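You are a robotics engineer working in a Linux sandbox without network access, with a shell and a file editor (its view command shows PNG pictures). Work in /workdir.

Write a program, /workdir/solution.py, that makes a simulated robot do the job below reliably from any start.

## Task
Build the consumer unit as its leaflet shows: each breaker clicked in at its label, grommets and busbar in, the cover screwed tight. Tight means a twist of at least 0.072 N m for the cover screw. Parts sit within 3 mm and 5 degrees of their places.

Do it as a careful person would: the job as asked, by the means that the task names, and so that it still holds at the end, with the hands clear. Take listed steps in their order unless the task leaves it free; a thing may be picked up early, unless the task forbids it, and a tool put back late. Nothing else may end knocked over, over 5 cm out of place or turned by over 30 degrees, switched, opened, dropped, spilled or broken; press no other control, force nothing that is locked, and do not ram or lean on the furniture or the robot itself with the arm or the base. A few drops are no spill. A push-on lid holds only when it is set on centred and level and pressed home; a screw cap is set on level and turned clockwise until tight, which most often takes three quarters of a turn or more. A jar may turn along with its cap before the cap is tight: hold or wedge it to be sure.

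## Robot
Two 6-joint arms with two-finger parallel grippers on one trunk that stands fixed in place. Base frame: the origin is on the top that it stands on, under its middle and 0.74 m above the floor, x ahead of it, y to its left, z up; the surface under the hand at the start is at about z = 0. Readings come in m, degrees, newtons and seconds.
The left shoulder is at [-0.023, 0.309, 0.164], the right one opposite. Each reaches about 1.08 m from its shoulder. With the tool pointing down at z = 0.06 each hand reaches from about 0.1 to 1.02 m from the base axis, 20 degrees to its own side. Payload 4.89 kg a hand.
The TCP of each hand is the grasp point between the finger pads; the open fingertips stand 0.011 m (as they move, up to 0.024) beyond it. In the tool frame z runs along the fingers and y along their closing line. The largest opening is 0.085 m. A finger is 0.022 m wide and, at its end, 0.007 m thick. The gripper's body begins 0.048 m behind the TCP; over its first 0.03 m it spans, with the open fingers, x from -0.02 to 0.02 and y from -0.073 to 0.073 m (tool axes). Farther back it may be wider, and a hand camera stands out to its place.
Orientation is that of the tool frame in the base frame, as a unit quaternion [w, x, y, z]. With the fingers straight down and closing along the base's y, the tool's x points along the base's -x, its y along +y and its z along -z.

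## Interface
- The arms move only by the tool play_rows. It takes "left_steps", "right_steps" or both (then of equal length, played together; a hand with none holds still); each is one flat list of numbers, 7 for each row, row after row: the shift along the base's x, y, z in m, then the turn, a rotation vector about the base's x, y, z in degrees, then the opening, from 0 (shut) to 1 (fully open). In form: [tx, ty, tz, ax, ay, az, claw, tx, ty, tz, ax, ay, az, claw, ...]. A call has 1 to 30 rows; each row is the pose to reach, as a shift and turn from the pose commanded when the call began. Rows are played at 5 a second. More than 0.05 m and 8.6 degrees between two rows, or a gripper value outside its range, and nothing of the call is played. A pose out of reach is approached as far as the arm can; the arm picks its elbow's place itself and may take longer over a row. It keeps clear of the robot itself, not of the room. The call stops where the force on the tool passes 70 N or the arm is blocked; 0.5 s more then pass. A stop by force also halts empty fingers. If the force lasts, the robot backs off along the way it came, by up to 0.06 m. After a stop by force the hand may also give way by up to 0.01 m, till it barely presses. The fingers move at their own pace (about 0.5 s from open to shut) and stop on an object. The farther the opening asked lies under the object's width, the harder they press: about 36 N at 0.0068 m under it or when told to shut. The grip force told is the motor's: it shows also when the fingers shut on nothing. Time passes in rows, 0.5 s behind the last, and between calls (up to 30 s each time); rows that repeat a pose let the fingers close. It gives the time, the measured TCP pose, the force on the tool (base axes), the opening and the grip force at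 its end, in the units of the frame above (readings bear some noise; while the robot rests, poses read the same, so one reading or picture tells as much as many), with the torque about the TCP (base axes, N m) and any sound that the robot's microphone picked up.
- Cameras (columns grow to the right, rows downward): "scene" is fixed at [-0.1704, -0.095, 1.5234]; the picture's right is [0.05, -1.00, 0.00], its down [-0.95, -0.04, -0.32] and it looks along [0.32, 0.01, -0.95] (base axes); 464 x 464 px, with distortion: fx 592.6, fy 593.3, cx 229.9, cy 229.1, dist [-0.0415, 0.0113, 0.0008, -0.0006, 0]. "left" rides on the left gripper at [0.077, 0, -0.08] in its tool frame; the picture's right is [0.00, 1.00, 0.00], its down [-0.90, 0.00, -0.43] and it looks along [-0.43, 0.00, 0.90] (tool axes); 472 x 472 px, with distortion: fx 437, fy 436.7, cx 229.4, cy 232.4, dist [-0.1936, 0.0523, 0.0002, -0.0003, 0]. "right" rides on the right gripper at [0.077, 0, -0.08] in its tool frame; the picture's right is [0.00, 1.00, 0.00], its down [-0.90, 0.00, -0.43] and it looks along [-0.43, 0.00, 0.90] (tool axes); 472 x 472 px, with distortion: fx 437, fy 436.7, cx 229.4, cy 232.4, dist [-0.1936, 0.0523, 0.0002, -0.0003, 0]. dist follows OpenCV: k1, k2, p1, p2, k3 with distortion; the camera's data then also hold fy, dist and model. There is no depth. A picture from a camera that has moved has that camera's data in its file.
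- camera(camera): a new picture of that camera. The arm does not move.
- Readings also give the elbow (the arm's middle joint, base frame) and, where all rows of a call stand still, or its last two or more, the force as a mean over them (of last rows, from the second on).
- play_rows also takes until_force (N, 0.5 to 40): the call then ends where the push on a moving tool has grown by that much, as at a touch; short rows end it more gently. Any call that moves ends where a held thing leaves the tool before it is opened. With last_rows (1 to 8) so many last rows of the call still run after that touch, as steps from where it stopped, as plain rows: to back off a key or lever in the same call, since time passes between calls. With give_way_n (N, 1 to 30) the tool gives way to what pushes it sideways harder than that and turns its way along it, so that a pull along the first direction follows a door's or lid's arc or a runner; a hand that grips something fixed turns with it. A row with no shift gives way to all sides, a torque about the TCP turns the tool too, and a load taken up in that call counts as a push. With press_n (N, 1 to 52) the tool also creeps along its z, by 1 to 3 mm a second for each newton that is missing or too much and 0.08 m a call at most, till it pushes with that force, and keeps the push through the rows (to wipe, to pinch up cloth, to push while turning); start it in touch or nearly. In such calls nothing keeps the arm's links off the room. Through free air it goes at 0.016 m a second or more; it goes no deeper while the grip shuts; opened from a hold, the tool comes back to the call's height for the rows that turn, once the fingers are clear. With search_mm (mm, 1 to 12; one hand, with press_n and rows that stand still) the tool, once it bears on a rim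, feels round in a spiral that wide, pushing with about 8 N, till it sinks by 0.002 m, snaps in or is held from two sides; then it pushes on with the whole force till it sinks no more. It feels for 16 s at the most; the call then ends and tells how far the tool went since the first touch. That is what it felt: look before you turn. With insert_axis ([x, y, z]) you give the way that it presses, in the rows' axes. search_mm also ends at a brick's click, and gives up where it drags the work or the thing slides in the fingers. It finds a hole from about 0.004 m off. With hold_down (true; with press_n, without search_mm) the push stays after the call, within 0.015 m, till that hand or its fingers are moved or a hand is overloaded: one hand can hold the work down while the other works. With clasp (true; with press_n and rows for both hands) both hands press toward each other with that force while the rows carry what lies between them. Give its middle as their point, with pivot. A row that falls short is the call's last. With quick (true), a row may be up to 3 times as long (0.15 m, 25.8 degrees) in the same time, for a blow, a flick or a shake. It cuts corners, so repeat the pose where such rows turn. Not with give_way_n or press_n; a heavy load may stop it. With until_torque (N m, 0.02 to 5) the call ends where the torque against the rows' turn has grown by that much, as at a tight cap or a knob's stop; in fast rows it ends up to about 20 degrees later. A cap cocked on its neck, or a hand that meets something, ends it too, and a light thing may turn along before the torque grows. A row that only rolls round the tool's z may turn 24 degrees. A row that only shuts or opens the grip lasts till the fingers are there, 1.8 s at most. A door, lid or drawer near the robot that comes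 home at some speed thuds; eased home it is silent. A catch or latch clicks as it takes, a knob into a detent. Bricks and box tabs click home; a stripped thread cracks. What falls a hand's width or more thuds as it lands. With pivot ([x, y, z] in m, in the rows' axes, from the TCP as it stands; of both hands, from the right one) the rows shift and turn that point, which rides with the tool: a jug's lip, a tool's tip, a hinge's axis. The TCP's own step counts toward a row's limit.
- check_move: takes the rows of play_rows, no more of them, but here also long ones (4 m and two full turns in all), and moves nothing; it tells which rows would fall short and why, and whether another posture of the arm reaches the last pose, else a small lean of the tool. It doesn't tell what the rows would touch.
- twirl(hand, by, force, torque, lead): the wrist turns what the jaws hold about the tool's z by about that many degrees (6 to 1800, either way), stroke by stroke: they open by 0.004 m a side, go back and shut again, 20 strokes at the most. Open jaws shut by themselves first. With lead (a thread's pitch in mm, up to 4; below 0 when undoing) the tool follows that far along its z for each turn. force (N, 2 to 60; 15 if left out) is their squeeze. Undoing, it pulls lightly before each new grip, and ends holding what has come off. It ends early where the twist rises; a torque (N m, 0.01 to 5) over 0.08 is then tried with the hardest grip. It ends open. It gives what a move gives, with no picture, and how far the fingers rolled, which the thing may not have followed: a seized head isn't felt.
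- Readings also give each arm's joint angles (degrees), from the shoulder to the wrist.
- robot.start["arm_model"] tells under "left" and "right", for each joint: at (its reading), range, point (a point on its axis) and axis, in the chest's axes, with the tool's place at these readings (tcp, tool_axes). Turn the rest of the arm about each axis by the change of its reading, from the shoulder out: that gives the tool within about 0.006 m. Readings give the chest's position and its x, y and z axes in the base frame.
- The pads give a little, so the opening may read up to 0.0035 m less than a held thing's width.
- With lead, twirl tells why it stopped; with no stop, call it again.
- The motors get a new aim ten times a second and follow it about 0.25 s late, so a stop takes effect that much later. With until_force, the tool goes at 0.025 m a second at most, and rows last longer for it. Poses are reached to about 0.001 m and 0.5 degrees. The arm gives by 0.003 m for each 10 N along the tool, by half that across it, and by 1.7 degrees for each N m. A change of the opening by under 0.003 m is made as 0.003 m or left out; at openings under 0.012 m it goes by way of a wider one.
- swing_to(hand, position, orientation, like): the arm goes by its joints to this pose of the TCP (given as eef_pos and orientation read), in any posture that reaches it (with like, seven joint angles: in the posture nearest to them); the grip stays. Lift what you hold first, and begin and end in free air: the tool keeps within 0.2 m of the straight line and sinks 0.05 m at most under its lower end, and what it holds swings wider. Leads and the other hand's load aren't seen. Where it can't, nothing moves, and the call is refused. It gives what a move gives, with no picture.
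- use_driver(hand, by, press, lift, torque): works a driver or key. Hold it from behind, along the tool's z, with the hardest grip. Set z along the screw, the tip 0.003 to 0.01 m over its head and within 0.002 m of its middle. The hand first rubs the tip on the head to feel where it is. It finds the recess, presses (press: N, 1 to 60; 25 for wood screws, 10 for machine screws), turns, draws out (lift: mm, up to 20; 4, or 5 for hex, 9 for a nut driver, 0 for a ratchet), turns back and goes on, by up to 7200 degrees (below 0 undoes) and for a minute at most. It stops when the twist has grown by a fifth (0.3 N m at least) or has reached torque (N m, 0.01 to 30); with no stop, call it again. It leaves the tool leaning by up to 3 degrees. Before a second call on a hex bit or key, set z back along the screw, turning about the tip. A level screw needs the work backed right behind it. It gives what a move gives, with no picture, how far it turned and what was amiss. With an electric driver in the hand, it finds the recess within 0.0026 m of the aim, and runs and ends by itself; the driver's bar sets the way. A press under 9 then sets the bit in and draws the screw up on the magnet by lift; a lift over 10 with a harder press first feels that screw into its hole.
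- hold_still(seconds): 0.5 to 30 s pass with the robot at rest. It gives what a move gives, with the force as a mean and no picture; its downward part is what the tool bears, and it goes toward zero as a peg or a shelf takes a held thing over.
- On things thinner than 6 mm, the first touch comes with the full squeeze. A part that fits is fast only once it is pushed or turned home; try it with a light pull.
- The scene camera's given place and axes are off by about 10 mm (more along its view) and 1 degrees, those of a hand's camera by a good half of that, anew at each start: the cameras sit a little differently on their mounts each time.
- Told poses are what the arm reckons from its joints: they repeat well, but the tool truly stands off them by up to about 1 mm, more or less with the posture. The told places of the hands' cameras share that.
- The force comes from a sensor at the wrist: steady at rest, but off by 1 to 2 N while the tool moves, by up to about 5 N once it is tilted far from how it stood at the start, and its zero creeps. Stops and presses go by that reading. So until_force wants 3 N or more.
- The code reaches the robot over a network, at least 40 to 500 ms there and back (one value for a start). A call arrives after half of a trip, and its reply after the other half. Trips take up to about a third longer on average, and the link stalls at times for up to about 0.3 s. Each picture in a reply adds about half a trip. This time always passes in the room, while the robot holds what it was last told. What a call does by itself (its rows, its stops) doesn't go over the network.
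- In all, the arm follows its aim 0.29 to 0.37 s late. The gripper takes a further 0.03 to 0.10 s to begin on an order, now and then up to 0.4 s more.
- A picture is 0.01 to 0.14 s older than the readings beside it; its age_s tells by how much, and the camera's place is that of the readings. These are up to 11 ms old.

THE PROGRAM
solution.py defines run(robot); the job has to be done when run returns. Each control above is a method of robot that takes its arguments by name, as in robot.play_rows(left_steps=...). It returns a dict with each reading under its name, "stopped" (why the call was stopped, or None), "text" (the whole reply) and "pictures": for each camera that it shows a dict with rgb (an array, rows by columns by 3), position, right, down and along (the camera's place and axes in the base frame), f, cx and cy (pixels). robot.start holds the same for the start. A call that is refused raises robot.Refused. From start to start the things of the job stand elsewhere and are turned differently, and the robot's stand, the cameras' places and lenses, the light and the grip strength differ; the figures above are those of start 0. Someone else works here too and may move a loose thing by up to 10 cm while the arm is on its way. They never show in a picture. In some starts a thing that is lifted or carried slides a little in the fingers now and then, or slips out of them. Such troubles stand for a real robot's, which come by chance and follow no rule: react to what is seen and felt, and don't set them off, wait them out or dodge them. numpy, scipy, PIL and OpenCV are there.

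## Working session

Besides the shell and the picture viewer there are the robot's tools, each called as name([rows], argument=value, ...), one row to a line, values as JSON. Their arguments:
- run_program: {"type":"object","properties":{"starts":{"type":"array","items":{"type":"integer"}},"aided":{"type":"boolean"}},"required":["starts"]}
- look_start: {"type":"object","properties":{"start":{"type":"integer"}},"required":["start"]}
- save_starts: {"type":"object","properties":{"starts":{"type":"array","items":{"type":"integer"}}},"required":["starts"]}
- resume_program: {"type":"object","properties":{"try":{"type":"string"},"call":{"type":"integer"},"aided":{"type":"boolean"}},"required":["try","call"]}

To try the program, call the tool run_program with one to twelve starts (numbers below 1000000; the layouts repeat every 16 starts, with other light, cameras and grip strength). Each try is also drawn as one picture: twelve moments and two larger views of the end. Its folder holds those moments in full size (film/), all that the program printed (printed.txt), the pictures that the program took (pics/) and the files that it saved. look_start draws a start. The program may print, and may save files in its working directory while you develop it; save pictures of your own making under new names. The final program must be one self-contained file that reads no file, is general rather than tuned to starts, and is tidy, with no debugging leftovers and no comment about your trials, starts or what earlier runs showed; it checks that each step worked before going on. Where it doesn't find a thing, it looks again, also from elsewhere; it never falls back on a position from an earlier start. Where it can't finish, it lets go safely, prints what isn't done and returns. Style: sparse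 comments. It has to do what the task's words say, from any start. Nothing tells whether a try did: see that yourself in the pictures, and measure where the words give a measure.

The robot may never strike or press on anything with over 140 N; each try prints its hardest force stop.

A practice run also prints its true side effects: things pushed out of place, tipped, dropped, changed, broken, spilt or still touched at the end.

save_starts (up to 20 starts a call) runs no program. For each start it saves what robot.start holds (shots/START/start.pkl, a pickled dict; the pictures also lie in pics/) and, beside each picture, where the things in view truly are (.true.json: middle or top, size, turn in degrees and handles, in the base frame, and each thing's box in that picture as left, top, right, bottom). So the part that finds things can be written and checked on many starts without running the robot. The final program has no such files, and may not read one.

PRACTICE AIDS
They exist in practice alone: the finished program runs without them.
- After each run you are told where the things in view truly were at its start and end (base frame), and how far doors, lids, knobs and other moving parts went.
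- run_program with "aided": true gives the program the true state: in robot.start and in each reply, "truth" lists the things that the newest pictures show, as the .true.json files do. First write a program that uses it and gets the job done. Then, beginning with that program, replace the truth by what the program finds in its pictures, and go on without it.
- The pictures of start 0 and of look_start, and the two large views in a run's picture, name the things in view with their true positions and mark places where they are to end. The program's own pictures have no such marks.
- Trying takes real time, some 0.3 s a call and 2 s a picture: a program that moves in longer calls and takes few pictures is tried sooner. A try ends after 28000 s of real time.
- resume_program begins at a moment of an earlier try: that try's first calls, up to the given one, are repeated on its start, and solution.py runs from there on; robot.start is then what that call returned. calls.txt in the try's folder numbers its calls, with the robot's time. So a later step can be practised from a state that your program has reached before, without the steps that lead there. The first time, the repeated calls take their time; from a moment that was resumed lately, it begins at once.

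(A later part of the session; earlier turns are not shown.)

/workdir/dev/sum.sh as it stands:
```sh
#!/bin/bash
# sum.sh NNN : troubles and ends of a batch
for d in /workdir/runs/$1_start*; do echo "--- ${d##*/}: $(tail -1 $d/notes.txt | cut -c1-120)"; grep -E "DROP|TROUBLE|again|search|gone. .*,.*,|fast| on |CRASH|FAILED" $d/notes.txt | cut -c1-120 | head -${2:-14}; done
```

```bash
cd /workdir; ls; ls dev src; wc -l src/*.py; cat dev/mk.sh; cat dev/chaos.py
```

```text
dev
pics
runs
shots
solution.py
src
start0
v
dev:
cal0.pkl
cal0.py
cal_0.pkl
cal_1.pkl
cal_10.pkl
cal_11.pkl
cal_12.pkl
cal_13.pkl
cal_14.pkl
cal_15.pkl
cal_2.pkl
cal_3.pkl
cal_4.pkl
cal_5.pkl
cal_6.pkl
cal_7.pkl
cal_8.pkl
cal_9.pkl
chaos.py
drops.py
e1.py
e10.py
e2.py
e3.py
e4.py
e5.py
e6.py
e7.py
e8.py
e9.py
fake.py
fitself.py
ims0.pkl
ims1.pkl
ins.py
inv_0.pkl
inv_1.pkl
inv_10.pkl
inv_11.pkl
inv_12.pkl
inv_13.pkl
inv_14.pkl
inv_15.pkl
inv_2.pkl
inv_3.pkl
inv_4.pkl
inv_5.pkl
inv_6.pkl
inv_7.pkl
inv_8.pkl
inv_9.pkl
lib.py
m2.py
m3.py
measure.py
mk.sh
models_p.py
mont.py
n.sh
o1
o2
pv.py
rec.py
replay.py
sdata.pkl
show.py
state_inv0_0.pkl
state_inv10_0.pkl
state_inv11_0.pkl
state_inv12_0.pkl
state_inv13_0.pkl
state_inv14_0.pkl
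state_inv15_0.pkl
state_inv1_0.pkl
state_inv2_0.pkl
state_inv3_0.pkl
state_inv4_0.pkl
state_inv5_0.pkl
state_inv6_0.pkl
state_inv7_0.pkl
state_inv8_0.pkl
state_inv9_0.pkl
state_inv_0.pkl
state_inv_1.pkl
state_inv_10.pkl
state_inv_11.pkl
state_inv_12.pkl
state_inv_13.pkl
state_inv_14.pkl
state_inv_15.pkl
state_inv_2.pkl
state_inv_3.pkl
state_inv_4.pkl
state_inv_5.pkl
state_inv_6.pkl
state_inv_7.pkl
state_inv_8.pkl
state_inv_9.pkl
sum.sh
t_32.py
t_64.py
t_64b.py
t_64c.py
t_b1.py
t_b2.py
t_b3.py
t_b4.py
t_cal.py
t_det.py
t_det2.py
t_det3.py
t_f0.py
t_f1.py
t_f2.py
t_fo.py
t_foot.py
t_g1.py
t_g10.py
t_g2.py
t_g3.py
t_g9.py
t_hard.py
t_hard2.py
t_inv.py
t_inv2.py
t_map.py
t_mc.py
t_mv.py
t_p32.py
t_p7.py
t_plan.py
t_r1.py
t_r2.py
t_r3.py
t_r4.py
t_s1.py
t_s2.py
t_s3.py
t_s4.py
t_sc.py
t_screw.py
t_screw2.py
t_screw3.py
t_screw4.py
t_sdata.py
t_self.py
t_sev.py
t_sfit.py
t_sh.py
t_sh2.py
t_slip.py
t_stall.py
t_strip.py
t_sv.py
t_sweep.py
t_tilt.py
t_v.py
t_v2.py
t_v3.py
t_v4.py
t_v5.py
t_v6.py
t_v7.py
t_why.py
t_x.py
tab.py
vis0.py
x0.py
x5.py

src:
a_geom.py
b_shapes.py
c_view.py
d_room.py
e_find.py
e_heap.py
e_screw.py
f_parts.py
g_arm.py
h_bench.py
i_plan.py
j_work.py
k_run.py
   162 src/a_geom.py
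   167 src/b_shapes.py
   235 src/c_view.py
   185 src/d_room.py
   230 src/e_find.py
   121 src/e_heap.py
    59 src/e_screw.py
   153 src/f_parts.py
   201 src/g_arm.py
   240 src/h_bench.py
   166 src/i_plan.py
   381 src/j_work.py
    46 src/k_run.py
  2346 total
#!/bin/bash
# mk.sh [state path] [last step]
cd /workdir
cat src/*.py dev/rec.py > solution.py
if [ -f "$1" ]; then cat "$@" >> solution.py; else
echo "def run(robot): devrun(robot, '$1' or None, ${2:-99})" >> solution.py; fi
python3 -c "import ast;ast.parse(open('solution.py').read())"
CH = {'at': None}
def arm_chaos(robot, chance, near=0.16):
    rng = np.random.default_rng(int(np.asarray(robot.start['pictures']['scene']['rgb'], np.int64).sum()) + SALT) if robot.start.get('pictures') else np.random.default_rng(SALT)
    orig, seat, stand = Arm.play, Work.seat, Work.stand_in_hole
    seen = set()
    def prime(part, move):
        CH['at'] = None
        key = part.name if part.name in chance else 'breaker'
        if id(part) not in seen and rng.random() < chance[key]:
            goal = (move.arm.box @ move.target)[:3, 3]
            CH['at'] = (goal, 0.01, rng.uniform(0.01, 0.08)) if rng.random() < 0.25 else (goal, rng.uniform(0.01, near), 1)
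        seen.add(id(part))
    def play(self, poses, **o):
        if self.load and CH['at'] is not None:
            goal, d, h = CH['at']
            fine = [self.T] + list(poses)
            for k, (A, B) in enumerate(zip(fine, fine[1:])):
                for t in np.linspace(0.1, 1, 10):
                    P = blend(A, B, t); v = (P @ self.load.T)[:3, 3] - goal
                    if np.hypot(v[0], v[1]) < d and v[2] < h and (P @ self.load.T)[2, 3] > 0.06 * (h == 1):
                        CH['at'] = None
                        reply = orig(self, list(poses[:k]) + [P], **o)
                        if reply['stopped']: return reply
                        load, self.load = self.load, None
                        note('DROP', load.name, (inv(self.box) @ self.T @ load.T)[:3, 3] / MM)
                        self.opening = min(self.gap + 0.008, FULL_GAP); orig(self, [self.T] * 4); self.opening = 0; self.load = load
                        return orig(self, [self.T] * 4)
        return orig(self, poses, **o)
    Arm.play = play
    def seat2(self, part, move, fitting): prime(part, move); return seat(self, part, move, fitting)
    def stand2(self, part, move): prime(part, move); return stand(self, part, move)
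    Work.seat, Work.stand_in_hole = seat2, stand2
```

```bash
cd /workdir; dev/sum.sh 036 6
```

```text
--- 036_start65: 806 == FAILED screw 2 can't find the screw
96 search [0.21, -1.32, -0.35] [0.1, 0.2, 0.2]
310 DROP blanking piece [228.3, -4.2, 139.1]
312 TROUBLE the blanking piece slipped
318 search 3 [] [0.38, -0.27, 0.01] [-1.0, 0.0, -0.01]
361 search [-0.6, -0.1, 5.8] [0.3, 0.5, 0.3]
368 search [0.57, -0.41, -0.18] [0.4, 0.9, 0.4]
--- 036_start66: 202 == FAILED grommet 3 can't find the grommet
57 DROP grommet [52.5, 69.7, 112.4]
59 TROUBLE the grommet slipped
65 search 3 ['grommet'] [0.43, -0.07, 0.02] [-0.0, 0.05, 1.0]
71 search 6 [] [0.21, 0.1, 0.02] [0.0, 0.0, 1.0]
85 search [-0.2, -1.23, -0.69] [0.8, -0.1, 0.7]
95 TROUBLE the grommet has moved
--- 036_start67: 169 == FAILED grommet 2 can't find the grommet
80 DROP grommet [1.2, 73.1, 98.1]
82 TROUBLE the grommet slipped
89 search 3 [] [0.32, 0.18, 0.0] [-0.0, -1.0, 0.0]
96 TROUBLE the fingers missed the grommet
103 search 3 ['grommet'] [0.21, 0.27, 0.03] [0.01, -0.12, 0.99]
109 search 6 ['grommet'] [0.32, 0.02, 0.02] [-0.02, -1.0, -0.0]
--- 036_start68: 671 == DONE 1866 1215 216 372
109 DROP grommet [-13.8, 48.3, 116.3]
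111 TROUBLE the grommet slipped
117 search 3 [] [0.4, -0.0, 0.03] [-0.01, 0.01, 1.0]
250 DROP oven breaker [27.7, -15.3, 123.7]
252 TROUBLE the oven breaker slipped
258 search 3 ['oven breaker'] [0.34, -0.04, 0.16] [-0.01, 0.0, 1.0]
--- 036_start69: 752 == DONE 2003 1354 306 372
72 DROP grommet [-99.1, -47.3, 145.4]
74 TROUBLE the grommet slipped
80 search 3 ['grommet'] [0.21, 0.1, 0.03] [-0.04, -0.05, 1.0]
87 search 6 ['grommet'] [0.19, 0.3, 0.01] [-0.0, 0.0, -1.0]
93 search 9 [] [0.41, -0.07, 0.03] [1.0, -0.0, 0.01]
168 search [0.02, 0.03, 0.34] [-0.4, -0.8, 1.0]
--- 036_start70: 135 == FAILED grommet 2 stopped in row 4 (right hand): the force on the tool passed its limit at 98 N (the reading
90 DROP grommet [-50.5, -53.8, 117.6]
92 TROUBLE the grommet slipped
98 search 3 ['grommet'] [0.19, -0.05, 0.02] [-0.0, -0.0, 1.0]
105 search 6 [] [0.42, -0.11, 0.03] [0.02, -0.01, -1.0]
113 TROUBLE stopped in row 2 (right hand): the force on the tool changed by as much as was asked; the 
123 search 3 [] [0.42, -0.11, 0.04] [-0.13, -0.13, -0.98]
--- 036_start71: 406 == FAILED grommet 2 stopped in row 2 (right hand): the force on the tool changed by as much as was asked; the 
63 search [-0.44, -1.01, -0.9] [-0.5, -0.2, 1.0]
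78 DROP grommet [37.6, 63.9, 112.0]
80 TROUBLE the grommet slipped
86 search 3 [] [0.42, -0.05, 0.03] [-0.02, -0.09, 1.0]
93 TROUBLE the fingers missed the grommet
100 search 3 [] [0.42, -0.05, 0.03] [-0.03, -0.09, 1.0]
--- 036_start72: 431 == FAILED busbar no hand can get at the busbar
62 DROP grommet [-34.4, -15.5, 120.7]
64 TROUBLE the grommet slipped
70 search 3 [] [0.34, 0.07, 0.04] [-0.01, 0.02, 1.0]
112 DROP grommet [-38.4, -26.7, 112.0]
114 TROUBLE the grommet slipped
120 search 3 [] [0.33, 0.07, 0.03] [-0.0, 0.01, 1.0]
```

```bash
cd /workdir; cat src/g_arm.py src/j_work.py | head -c 29000
```

```text
# ---------------------------------------------------------------- moving and looking

class Trouble(Exception):
    """A step didn't work out."""


class Stalled(Trouble):
    """An arm didn't get where it was sent."""


class Astray(Trouble):
    """A part isn't where it was thought to be."""


class Proud(Trouble):
    """A grommet stands as high in its notch as it would upside down."""


PARKED = np.array([100.0, -25, 70, 45, 90, 0])
CAMERA_LEAN, EMPTY = 25.5, 0.003


class Arm:
    def __init__(self, bench, name):
        start = bench.robot.start
        self.bench, self.name = bench, name
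        self.chain = Chain(start["arm_model"][name], np.array(start["chest position"]))
        self.read(start)
        self.opening = min(self.gap, FULL_GAP)
        self.mount, self.load, self.box, self.way_out = np.eye(4), None, None, None
        self.hold, self.heard, self.stalls = 0.0, "", []
        self.lens = inv(self.T) @ View(start["pictures"][name], self.mount).told

    def read(self, reply):
        w, x, y, z = reply[self.name + "_orientation"]
        self.T = pose(reply[self.name + "_eef_pos"], Rotation.from_quat([x, y, z, w]).as_matrix())
        self.q = np.delete(np.array(reply[self.name + "_joint angles"], float), 2)
        self.gap, self.force = reply[self.name + "_finger_gap"], np.array(reply[self.name + "_ft_force"])

    @property
    def other(self):
        return next(arm for arm in self.bench.arms if arm is not self)

    @property
    def parked(self):
        return effort(self.q, PARKED) < 0.03

    @property
    def held(self):
        return self.T @ self.load.T

    def call(self, tool, **arguments):
        reply = getattr(self.bench.robot, tool)(**arguments)
        for arm in self.bench.arms:
            arm.read(reply)
        self.heard += str(reply.get("heard", ""))
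        if self.load and self.gap < max(self.hold - 0.005, EMPTY):
            raise Astray(f"the {self.load.name} slipped")
        return reply

    def rows(self, poses):
        claw = min(1.0, self.opening / FULL_GAP)
        return {self.name + "_steps": [float(v) for T in poses for v in (
            *(T[:3, 3] - self.T[:3, 3]), *np.degrees(rotvec(T[:3, :3] @ self.T[:3, :3].T)), claw)]}

    def play(self, poses, **options):
        """Plays TCP poses as rows, till they end or one call is stopped; gives the last reply."""
        while True:
            n = next((k for k, T in enumerate(poses[:30]) if apart(self.T, T)[1] > 165), 30)
            part, poses = poses[:n], poses[n:]
            reply = self.call("play_rows", **self.rows(part), **options)
            if reply["stopped"] or not poses or apart(self.T, part[-1])[0] > 0.008:
                return reply

    def arrive(self, poses, within):
        """Checks that the last of the poses is reached; else notes the posture ahead as one to shun."""
        misses = np.array([apart(self.T, T) for T in poses]) / [within, 3]
        if misses[-1].max() > 1:
            ahead = self.chain.ik(poses[min(misses.sum(1).argmin() + 1, len(poses) - 1)], margin=0)
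            note("STALL", self.q, ahead if ahead is not None else "")
            self.stalls += [] if ahead is None else [ahead]
            raise Stalled(f"the {self.name} hand fell short")

    def follow(self, poses, **options):
        if stopped := self.play(poses + poses[-1:], **options)["stopped"]:
            raise Trouble(stopped)
        self.arrive(poses, 0.008)

    def straight(self, T, step=0.01):
        self.follow(line(self.T, T, step), until_force=20)

    def withdraw(self):
        """Gets out by the way that was planned, or else straight up; tells whether it did."""
        ways, self.way_out = (self.way_out, shift(z=0.08) @ self.T), None
        return ways[0] is None or any(not self.play(line(self.T, T, 0.01), until_force=30)["stopped"] for T in ways)

    def touch(self, T, force=5, step=0.005):
        """Goes straight toward T; tells whether something was met on the way."""
        poses = line(self.T, T, step)
        met = bool(self.play(poses + [T], until_force=force)["stopped"])
        if not met:
            self.arrive(poses, 0.004)
        return met

    def settle(self, T):
        """Comes down to T till it is met closely: the joints stick, but alike each time."""
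        for _ in range(4):
            self.follow(line(self.T, shift(z=0.006) @ T, 0.01) + [shift(z=z) @ T for z in (0.008, 0.004, 0)])
            if np.linalg.norm((self.T - T)[:2, 3]) < 0.00025:
                break

    def press(self, force, **options):
        """Pushes down with this force, and eases off again."""
        before = self.force[2]
        self.play([self.T] * 8, press_n=force, insert_axis=[0, 0, -1], **options)
        self.play([shift(z=0.00034 * max(0, self.force[2] - before)) @ self.T] * 2)

    def grip(self, opening):
        self.opening = opening
        return self.play([self.T] * 3)

    def space(self, gap=None, load=None, without=(), floor=0.0, other=None):
        things = [t for t in self.bench.obstacles() if t not in without]
        balls = None if load is None else moved(load.T, part_balls(load.shape))
        other = arm_things(self.other.chain, PARKED if other is None else other)
        return Space(self.chain, things, other, self.stalls, self.gap if gap is None else gap, balls, floor)

    def way_to(self, q):
        """The postures, a row apart, of a free way above all that may stand on the table."""
        gap = self.gap if self.load else max(self.gap, self.opening)
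        space = self.space(gap, self.load, floor=self.bench.floor, other=self.other.q)
        way = route(space, self.q, q, WAY_MARGINS) or route(space, self.q, q, WAY_MARGINS / 3)
        if way is None:
            raise Trouble(f"there is no free way for the {self.name} arm")
        postures, ticks = [], np.linspace(0, 1, 41)
        for a, b in zip(way, way[1:]):
            fine = [self.chain.fk(a + (b - a) * t) for t in ticks]
            steps = np.array([apart(A, B) for A, B in zip(fine, fine[1:])]) / [0.04, 7.5]
            along = np.r_[0, np.cumsum(steps.max(1) + 1e-9)]
            postures += [a + (b - a) * t for t in np.interp(np.linspace(0, along[-1], math.ceil(along[-1]) + 1), along, ticks)]
        return np.array(postures[1:])

    def travel(self, q):
        """Goes to a posture; where the arm won't go on, it backs off and goes round."""
        if q is None:
            raise Trouble(f"the place is out of the {self.name} arm's reach")
        if self.way_out is not None and apart(self.T, self.way_out)[0] > 0.008:
            self.straight(self.way_out)
        self.way_out = None
        if q is not PARKED and not self.other.parked:
            self.other.travel(PARKED)
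        for _ in range(5):
            way = self.way_to(q)
            with contextlib.suppress(Stalled):
                return self.follow([self.chain.fk(posture) for posture in way])
            left = effort(self.q, q)
            self.play(line(self.T, self.chain.fk(way[max(effort(way, self.q).argmin() - 2, 0)])))
            if left < 0.05:
                break
        raise Stalled(f"the {self.name} arm doesn't get through")

    def screens(self, q, other):
        return arm_things(self.chain, q)[:5] + arm_things(self.other.chain, other) + MAST

    def look(self):
        picture = self.bench.robot.camera(camera=self.name)["pictures"][self.name]
        fingers = Thing("fingers", finger_shape(self.gap), self.T)
        return View(picture, self.mount, [fingers] + self.screens(self.q, self.other.q))

    def outlook(self, target, distance, angles, others=()):
        """The handiest posture for a view of target, of these (heading, lean, cost); None if there is none."""
        options, space = [], self.space(floor=self.bench.floor)
        for yaw, lean, cost in angles:
            R = rz(yaw) @ ry(CAMERA_LEAN - lean) @ DOWN
            T = pose(target - distance * R @ self.lens[:3, 2] - R @ self.lens[:3, 3], R)
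            T[2, 3] = max(T[2, 3], self.bench.floor + 0.026)
            q = self.chain.ik(T, margin=8)
            if q is not None:
                options.append((cost + effort(q, self.q), q, carry(T, self.lens[:3, 3])))
        for _, q, eye in sorted(options, key=lambda o: o[0]):
            if (space.gaps(q) >= WAY_MARGINS).all() and in_sight(eye, target[None], [*self.screens(q, PARKED), *others])[0]:
                return q
        return None

    def look_at(self, target, distance, angles, others=()):
        for _ in range(3):
            q = self.outlook(np.asarray(target, float), distance, angles, others)
            if q is None:
                break
            self.opening = FULL_GAP
            with contextlib.suppress(Stalled):
                self.travel(q)
                return self.look()
        return None


def angles(leans, yaws=range(-180, 180, 15)):
    """Camera headings and leans; each later lean is less welcome."""
    return [(yaw, lean, 0.4 * k) for k, lean in enumerate(leans) for yaw in yaws]


# ---------------------------------------------------------------- taking and placing

FIRM, SLIPPED = spread((0.6, 1.5, 0.3), (0.4, 1.5, 0.6)), spread((4, 1.5, 4), (0.5, 8, 0.6))
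FIXED = spread((2, 2, 0.8), (0.25, 0.25, 0.4))
TRIES = 20
SCREW_LENGTH, STANDING, PAD_GIVE, TIGHT_NM = 0.014, 0.005, 0.0014, 0.1


class Fitting:
    """How a part goes in: the points that it passes and the height at which it is caught, from its place; the push."""

    def __init__(self, way, caught, force, clicks=False):
        self.way, self.caught, self.force, self.clicks = np.array(way) * MM, caught * MM, force, clicks


class Work:
    def __init__(self, bench):
        self.bench = bench

    def locate(self, part, arm, close):
        """Fits the part to a new picture; tells whether it was about where it was thought to be."""
        views, others = [arm.look()], self.bench.besides(part)
        if part.shape is SCREW:
            T, score = lying_screw(part.middle, views, others, 5, heading(part.T[:3, 2]))
            note("   free", lying_screw(part.middle, views, others, 5)[1])
            seen, T = score > max(0.58, lying_screw(part.middle, views, others, 5)[1] - 0.14), T if close else part.T
            hidden = views[0].sees(carry(part.T, SCREW.points), others).mean() < 0.5
        else:
            T, score, count = fit_part(part, part.T, views, others, 4, sigma=NEARBY, reaches=WIDE, slack=0)
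            seen, hidden = score > (0.35 if is_at(T, part.T) else 0.41 if close else 0.48), count < 20
        note("locate", part.name, score, (T - part.T)[:3, 3] / MM, apart(T, part.T)[1], "hidden" if hidden else "")
        if hidden:
            return True
        if not seen:
            raise Astray(f"the {part.name} has moved")
        (far, angle), part.T = apart(T, part.T), T
        return far < 0.01 and angle < 15

    def take(self, part, move):
        arm, grip, screw = move.arm, move.grip, part.shape is SCREW
        arm.opening = grip.opening
        arm.travel(arm.chain.ik(approach(part.T @ grip.T)))
        arm.way_out = arm.T
        for close, back in enumerate((0.016, 0.002) if screw else (0, 0)):
            if not self.locate(part, arm, close):
                return False
            tool = part.T @ grip.T
            if back == 0 and (np.array(apart(arm.T, tool)) < [0.002, 2]).all():
                break
            if apart(arm.T, tool)[0] > 0.07:
                arm.straight(tool @ shift(z=-0.06))
            if arm.touch(tool @ shift(z=-back), 6):
                raise Astray(f"something is in the way of the {part.name}")
        if screw:
            arm.settle(shift(z=0.003) @ tool)
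            arm.touch(shift(z=-0.004) @ tool, 3, 0.001)
        note("down", (arm.T - tool)[:3, 3] / MM, apart(arm.T, tool)[1])
        held = inv(shift(z=screw * ((tool - arm.T)[2, 3] - PAD_GIVE)) @ arm.T) @ part.T
        arm.grip(0)
        note("gap", arm.gap, grip.width)
        if arm.gap < EMPTY or (move.final and abs(arm.gap - grip.width) > 0.003):
            arm.grip(grip.opening)
            raise Astray(f"the fingers missed the {part.name}")
        arm.load, arm.hold, arm.way_out = Thing(part.name, part.shape, held), arm.gap, hoist(part.shape, part.T, arm.T)
        self.bench.things = self.bench.besides(part)
        return True

    def check_hold(self, arm, view):
        """Corrects the load's place in the hand."""
        def fitted(T, sigma):
            return fit(arm.load.shape, T, [view], sigma, arm.T[:3, :3], WIDE[1:], pivot=arm.T[:3, 3], slack=0)[:2]

        T, score = fitted(arm.held, FIRM)
        slips = [(0, 0, 0)] + [(x, z, a) for x in (-5, 0, 5) for z in (0, 5) for a in (-10, 0, 10) if score < 0.55]
        slid = max((fitted(arm.T @ pose((x * MM, 0, z * MM), ry(a)) @ arm.load.T, SLIPPED) for x, z, a in slips), key=lambda f: f[1])
        note("   firm", score, "slid", slid[1], (inv(arm.T) @ slid[0] - arm.load.T)[:3, 3] / MM)
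        if slid[1] > score + 0.05:
            T, score = slid
        held = inv(arm.T) @ T
        note("in hand", score, (held - arm.load.T)[:3, 3] / MM, np.degrees(rotvec(held[:3, :3] @ arm.load.T[:3, :3].T)))
        if score < 0.4:
            raise Trouble(f"can't see how the {arm.load.name} is held")
        arm.load.T = held

    def box_from(self, arm, view):
        """The box's pose as this arm has it in its present posture; once the cover is on, that shows it."""
        shown = next((t for t in self.bench.named("cover") if t.done), self.bench.box)
        place = inv(self.bench.box.T) @ shown.T
        others = self.bench.besides(shown) + ([Thing("load", arm.load.shape, arm.held)] if arm.load else [])
        T, score, count = fit(shown.shape, arm.box @ place, [view], FIXED, reaches=WIDE, others=others, slack=0)
        note("box", score, count, (inv(arm.box @ place) @ T)[:3, 3] / MM)
        return T @ inv(place) if score > 0.5 and count > 30 else arm.box

    def let_go(self, part, move):
        arm = move.arm
        part.T, arm.load = arm.held, None
        self.bench.things.append(part)
        arm.grip(move.grip.opening)
        arm.way_out = approach(arm.T)
        arm.straight(arm.way_out)

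    def carry_to(self, part, move, T):
        arm = move.arm
        arm.travel(arm.chain.ik(hoist(part.shape, T, T @ move.grip.T)))
        arm.way_out = arm.T

    def set_down(self, part, move):
        arm, sure = move.arm, False
        self.carry_to(part, move, move.target)
        if part.shape is not SCREW:
            with contextlib.suppress(Trouble):
                self.check_hold(arm, arm.look())
                sure = True
        tool = move.target @ inv(arm.load.T)
        if not arm.touch(shift(z=0.012) @ tool):
            arm.touch(shift(z=-0.04) @ tool, 3, 0.001)
        elif sure or part.shape is SCREW:
            self.bench.unseen.append(Thing("unseen", tube(30, arm.held[2, 3] / MM), pose(move.target[:3, 3] * [1, 1, 0])))
            raise Trouble("the place on the table isn't free")
        note("set", (arm.T - tool)[:3, 3] / MM)
        self.let_go(part, move)
        part.T = move.target
        if not sure:
            self.bench.search(part)

    def aim(self, part, move):
        """Looks at the load and the box; gives the load's place in the box, as this arm has it."""
        arm, grip = move.arm, move.grip
        view = arm.look()
        self.check_hold(arm, view)
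        far, angle = apart(arm.load.T, inv(grip.T))
        as_held = Grip(inv(arm.load.T), grip.width, grip.opening, 0, True)
        if (far > 0.004 or angle > 5) and Planner(self.bench, part).cost(arm, as_held, self.bench.box.T @ move.target, SQUEEZE) == np.inf:
            raise Trouble(f"the {part.name} has slid in the fingers")
        return self.box_from(arm, view)

    def push_home(self, arm, tool, fitting, more=0):
        """Presses the load in; tells whether the hand got to its pose tool and the load holds there."""
        arm.press(fitting.force + more)
        note("press", (arm.T - tool)[:3, 3] / MM, arm.force, arm.heard)
        if (arm.T - tool)[2, 3] > 0.0025:
            return False
        return not fitting.clicks or "snap" in arm.heard or arm.touch(shift(z=0.003) @ arm.T, 3, 0.0005)

    def seat(self, part, move, fitting):
        arm = move.arm
        arm.heard = ""
        if is_at(arm.held, arm.box @ move.target) and self.push_home(arm, arm.box @ move.target @ inv(arm.load.T), fitting):
            self.let_go(part, move)
            part.T, part.done = self.bench.box.T @ move.target, True
            return
        self.carry_to(part, move, arm.box @ shift(fitting.way[0, 0]) @ move.target)
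        for attempt in range(4):
            box, arm.heard = self.aim(part, move), ""
            tool = box @ move.target @ inv(arm.load.T)

            def at(point):
                return pose(box[:3, :3] @ point) @ tool

            def height():
                return (arm.T - tool)[2, 3]

            if not any(arm.touch(at(point)) for point in fitting.way):
                arm.touch(at(-0.004 * Z), 5, 0.002)
            note("touch", (arm.T - tool)[:3, 3] / MM, arm.force)
            if fitting.caught < height() < fitting.way[-1, 2]:
                arm.press(9, search_mm=2 + attempt)
                note("search", (arm.T - tool)[:3, 3] / MM, arm.force)
                if 0.003 < height() < fitting.caught:
                    arm.touch(shift(z=-0.004 - height()) @ arm.T, 8, 0.002)
                    note("on", (arm.T - tool)[:3, 3] / MM, arm.force)
            if height() < fitting.caught and self.push_home(arm, tool, fitting, 2 * attempt):
                self.let_go(part, move)
                return self.confirm(part, move)
            if part.shape is GROMMET and 0.0025 < height() < 0.0045:
                raise Proud("the grommet won't go all the way in")
            arm.straight(arm.way_out)
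        raise Trouble(f"the {part.name} won't go in")

    def confirm(self, part, move):
        """Sees that the part has stayed in its place."""
        arm, bench = move.arm, self.bench
        part.T = bench.box.T @ move.target
        for attempt in range(3):
            view = arm.look_at(part.middle, 0.2 + 0.05 * attempt, angles((20, 35))) if attempt else arm.look()
            if view is None:
                continue
            goal, others = self.box_from(arm, view) @ move.target, bench.besides(part)
            T, score, count = fit(part.shape, goal, [view], spread((2, 2, 2), (2, 2, 2)), others=others, slack=0)
            far, angle = apart(T, goal)
            note("seated", score, count, (inv(goal) @ T)[:3, 3] / MM, angle)
            if score > 0.52 and count > 20 and far < 0.003 and angle < 4:
                part.done = True
                return
        raise Astray(f"the {part.name} isn't in its place")

    def stand_in_hole(self, screw, move):
        """Feels for the hole with the screw's tip, each time where it is likeliest."""
        arm, offsets = move.arm, lattice(4, 0.2)

        def probe(offset):
            arm.settle(pose(offset + 0.004 * Z) @ on_lid)
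            arm.touch(pose(offset - 0.011 * Z) @ on_lid, 3, 0.001)
            note("probe", offset[:2] / MM, (arm.T - on_lid)[:3, 3] / MM)
            return (arm.T - on_lid)[:3, 3]

        def back_off():
            arm.straight(shift(z=(on_lid - arm.T)[2, 3] + 0.008) @ arm.T, 0.004)

        self.carry_to(screw, move, arm.box @ move.target)
        for _ in range(2):
            for _ in range(2):
                on_lid = shift(z=SCREW_LENGTH - STANDING) @ self.box_from(arm, arm.look()) @ move.target @ inv(arm.load.T)
                arm.touch(shift(z=0.01) @ on_lid @ shift(y=0.005))
            if not arm.touch(shift(z=-0.007) @ on_lid @ shift(y=0.005), 3, 0.001):
                raise Trouble("the screw's tip doesn't meet the cover")
            note("level", (arm.T - on_lid)[2, 3] / MM, "toward", arm.T[:2, 2])
            on_lid[2, 3] = arm.T[2, 3]
            belief = np.exp(-0.5 * (offsets ** 2).sum(1) / 0.0011 ** 2)
            for _ in range(10):
                back_off()
                reached = probe(offsets[ndimage.gaussian_filter(belief.reshape(41, 41), 2.5).argmax()])
                if reached[2] < -0.0045:
                    self.let_go(screw, move)
                    screw.T, screw.done = self.bench.box.T @ move.target, True
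                    return
                miss = np.linalg.norm((offsets - reached)[:, :2], axis=1)
                in_thread, in_lid = (1 / (1 + np.exp((miss - radius) / 0.00015)) for radius in (0.0006, 0.0014))
                belief *= 0.04 + (in_lid - in_thread if reached[2] < -0.0012 else 1 - in_lid)
            back_off()
        raise Trouble("the screw doesn't find its hole")

    def plan(self, part, places, failed):
        """The next move: of this part, or else of a neighbour that is in its way."""
        bench = self.bench
        for margins in (USUAL, SQUEEZE):
            if move := Planner(bench, part).next_move(places, margins, failed):
                return part, move
        loose = [t for t in bench.besides(part) if isinstance(t, Part) and t.kind.grips and not t.done and t.name != "driver"]
        for neighbour in sorted(loose, key=lambda t: np.linalg.norm(t.middle - part.middle))[:4]:
            planner = Planner(bench, neighbour)
            if Planner(bench, part, [neighbour]).next_move(places, USUAL):
                bench.unseen.append(Thing("unseen", tube(110, 1), pose(part.middle * [1, 1, 0])))
                move = planner.to_table(planner.rests()[0], planner.starts(USUAL))
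                bench.unseen.pop()
                if move:
                    return neighbour, move
        planner = Planner(bench, part)
        if move := part.shape is not SCREW and planner.rescue(failed) or planner.next_move(places, BOLD, failed):
            return part, move
        raise Trouble(f"no hand can get at the {part.name}")

    def recover(self, part, move, trouble):
        """Gets the hand clear and empty, and finds out where the part is."""
        arm = move.arm
        for _ in range(4):
            try:
                if arm.load and arm.gap < EMPTY:
                    part.T, arm.load = arm.held, None
                elif arm.load and arm.gap < arm.hold - 0.005:
                    arm.hold, arm.load.T = arm.gap, shift(z=0.03) @ arm.load.T
                if not arm.withdraw() and arm.load:
                    trouble = Astray(f"the {part.name} is stuck")
                    self.let_go(part, move)
                if arm.load:
                    self.put_away(part, move)
                    return
                break
            except Trouble as again:
                note("again", again)
                trouble = again
        if arm.load:
            raise trouble
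        if isinstance(trouble, Astray):
            self.bench.search(part)

    def put_away(self, part, move):
        if part.name == "driver":
            return self.return_driver(part, move)
        planner = Planner(self.bench, part)
        for rest in planner.rests():
            if down := planner.to_table(rest, [(0, move.arm, move.grip)]):
                return self.set_down(part, down)
        raise Trouble(f"there is no place for the {part.name}")

    def persist(self, part, places, finish):
        """Brings the part to one of the places, by way of the table if need be, and has finish do the rest."""
        failed, proud, last = [], 0, f"the {part.name} can't be gripped as needed"
        for arm in self.bench.arms:
            arm.stalls.clear()
        for _ in range(TRIES):
            thing, move = self.plan(part, places, failed)
            note("plan", thing.name, move.arm.name, move.final, move.cost, downward(move.grip, thing.T))
            failed.append((move.arm, move.grip))
            try:
                if not self.take(thing, move):
                    failed.pop()
                    continue
                failed.clear()
                if move.final:
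                    return finish(part, move)
                self.set_down(thing, move)
            except Trouble as trouble:
                note("TROUBLE", trouble)
                last, middle = str(trouble), thing.middle
                self.bench.shunned += [] if move.final else [carry(move.target, thing.shape.centre)]
                self.recover(thing, move, trouble)
                if np.linalg.norm(thing.middle - middle) > 0.005:
                    failed.clear()
                proud += isinstance(trouble, Proud)
                if proud == 2:
                    part.T, part.felt, proud = part.T @ part.kind.twin, True, 0
        raise Trouble(last)

    def install(self, part, places, fitting=None):
        """Puts the part in whichever of the places is free and handiest."""
        taken = [inv(self.bench.box.T) @ t.T for t in self.bench.named(part.name) if t.done]
        free = [place for place in places if all(apart(place, T)[0] > MM for T in taken)]
        self.persist(part, free, functools.partial(self.seat, fitting=fitting) if fitting else self.stand_in_hole)

    def drive(self, driver, move, screw):
        arm, head = move.arm, inv(self.bench.box.T) @ screw.T
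        place = pose(head[:3, 3] + 0.01 * Z)
        ends = Planner(self.bench, driver).endings([place], [(arm, move.grip)])
        if not ends:
            raise Trouble("the driver can't be brought to the screw")
        end = min(ends, key=lambda m: m.cost + apart(arm.held, arm.box @ m.target)[1] / 200)
        self.carry_to(driver, end, arm.box @ end.target)
        for dx, dy in ((0, 0), (0, 0), (2, 0), (-2, 0), (0, 2), (0, -2)):
            tool = shift(dx * MM, dy * MM) @ self.aim(driver, end) @ end.target @ inv(arm.load.T)
            arm.touch(tool)
            arm.heard = ""
            reply = arm.call("use_driver", hand=arm.name, by=5400, press=10, lift=4, torque=TIGHT_NM)
            sunk = (tool - arm.T)[2, 3]
            note("drive", reply["stopped"], arm.heard, (arm.T - tool)[:3, 3] / MM)
            arm.straight(shift(z=0.012) @ arm.T, 0.005)
            arm.straight(arm.way_out)
            if "twist" in str(reply["stopped"]) and sunk > 0.0115:
                return
        raise Trouble("a screw won't go tight")

    def return_driver(self, driver, move):
        arm = move.arm
        self.carry_to(driver, move, driver.T)
        for attempt in range(3):
            self.check_hold(arm, arm.look())
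            tool = driver.T @ inv(arm.load.T)
            arm.touch(shift(z=-0.004) @ tool)
            note("home", (arm.T - tool)[:3, 3] / MM)
            if (arm.T - tool)[2, 3] > 0.05:
                arm.press(6, search_mm=3 + attempt)
                arm.touch(shift(z=(tool - arm.T)[2, 3] - 0.004) @ arm.T)
                note("home", (arm.T - tool)[:3, 3] / MM)
            if (arm.T - tool)[2, 3] < 0.006:
                return self.let_go(driver, move)
            arm.straight(arm.way_out)
        raise Trouble("the driver won't go into its block")

    def tighten(self):
        loose = self.bench.named("screw")

        def finish(driver, move):
            while loose:
                self.drive(driver, move, loose[0])
                loose.pop(0)
            self.return_driver(driver, move)

        self.persist(self.bench.named("driver")[0], [shift(z=LID_Z + 0.015)], finish)

    def clear_hands(self):
        for arm in self.bench.arms:
            with contextlib.suppress(Trouble):
                if arm.load:
                    arm.touch(shift(z=-arm.held[2, 3] - 0.005) @ arm.T)
                    arm.load = None
                    arm.grip(min(arm.gap + 0.016, FULL_GAP))
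                    arm.way_out = approach(arm.T)
                if not arm.parked:
                    arm.travel(PARKED)
```

```bash
cd /workdir; cat src/g_arm.py src/j_work.py | tail -c +29001; cat src/k_run.py
```

```text
# ---------------------------------------------------------------- the job

def steps(bench):
    """The leaflet's steps in their order, as (what is to be done, how)."""
    work = Work(bench)

    def grommet():
        part = next(t for t in bench.named("grommet") if not t.done)
        work.install(part, [shift(x, NOTCH_Y, NOTCH_Z) for x in NOTCHES], Fitting([(0, 0, 35)], 26, 24))

    def breaker(name):
        x = bench.labels[name]
        over = 69 if x > 0.07 else 11
        work.install(bench.named(name)[0], [shift(x, 0, RAIL_Z)], Fitting([(2, 0, over), (0, 0, over - 1)], 3.3, 22, True))

    def busbar():
        ways = [bench.labels[name] for paint, (name, width) in BREAKERS.items() if width == 1 and paint != "white"]
        x = np.mean(ways) + np.sign(bench.labels[BREAKERS["black"][0]] - np.mean(ways)) * 0.009
        work.install(bench.named("busbar")[0], [shift(x, SLOT_Y, SLOT_Z)], Fitting([(0, 0, 13)], 6, 24))

    def cover():
        work.install(bench.named("cover")[0], [shift(z=RIM_Z)], Fitting([(0, 0, 18)], 3, 8))

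    def screw():
        part = Part("screw", 24)
        bench.search(part)
        work.install(part, [shift(x, 0, LID_Z + STANDING) for x in HOLES])

    return ([("finding the parts", bench.survey)] + [(f"grommet {k + 1}", grommet) for k in range(3)]
            + [(name, functools.partial(breaker, name)) for name, _ in BREAKERS.values()]
            + [("busbar", busbar), ("cover", cover), ("screw 1", screw), ("screw 2", screw), ("tightening", work.tighten)])


def run(robot):
    bench = Bench(robot)
    to_do = steps(bench)
    try:
        while to_do:
            to_do[0][1]()
            to_do.pop(0)
        print("The consumer unit is built.")
    except (Trouble, robot.Refused) as trouble:
        print(f"Stopped: {trouble}. Not done: {', '.join(name for name, _ in to_do)}.")
    Work(bench).clear_hands()
```

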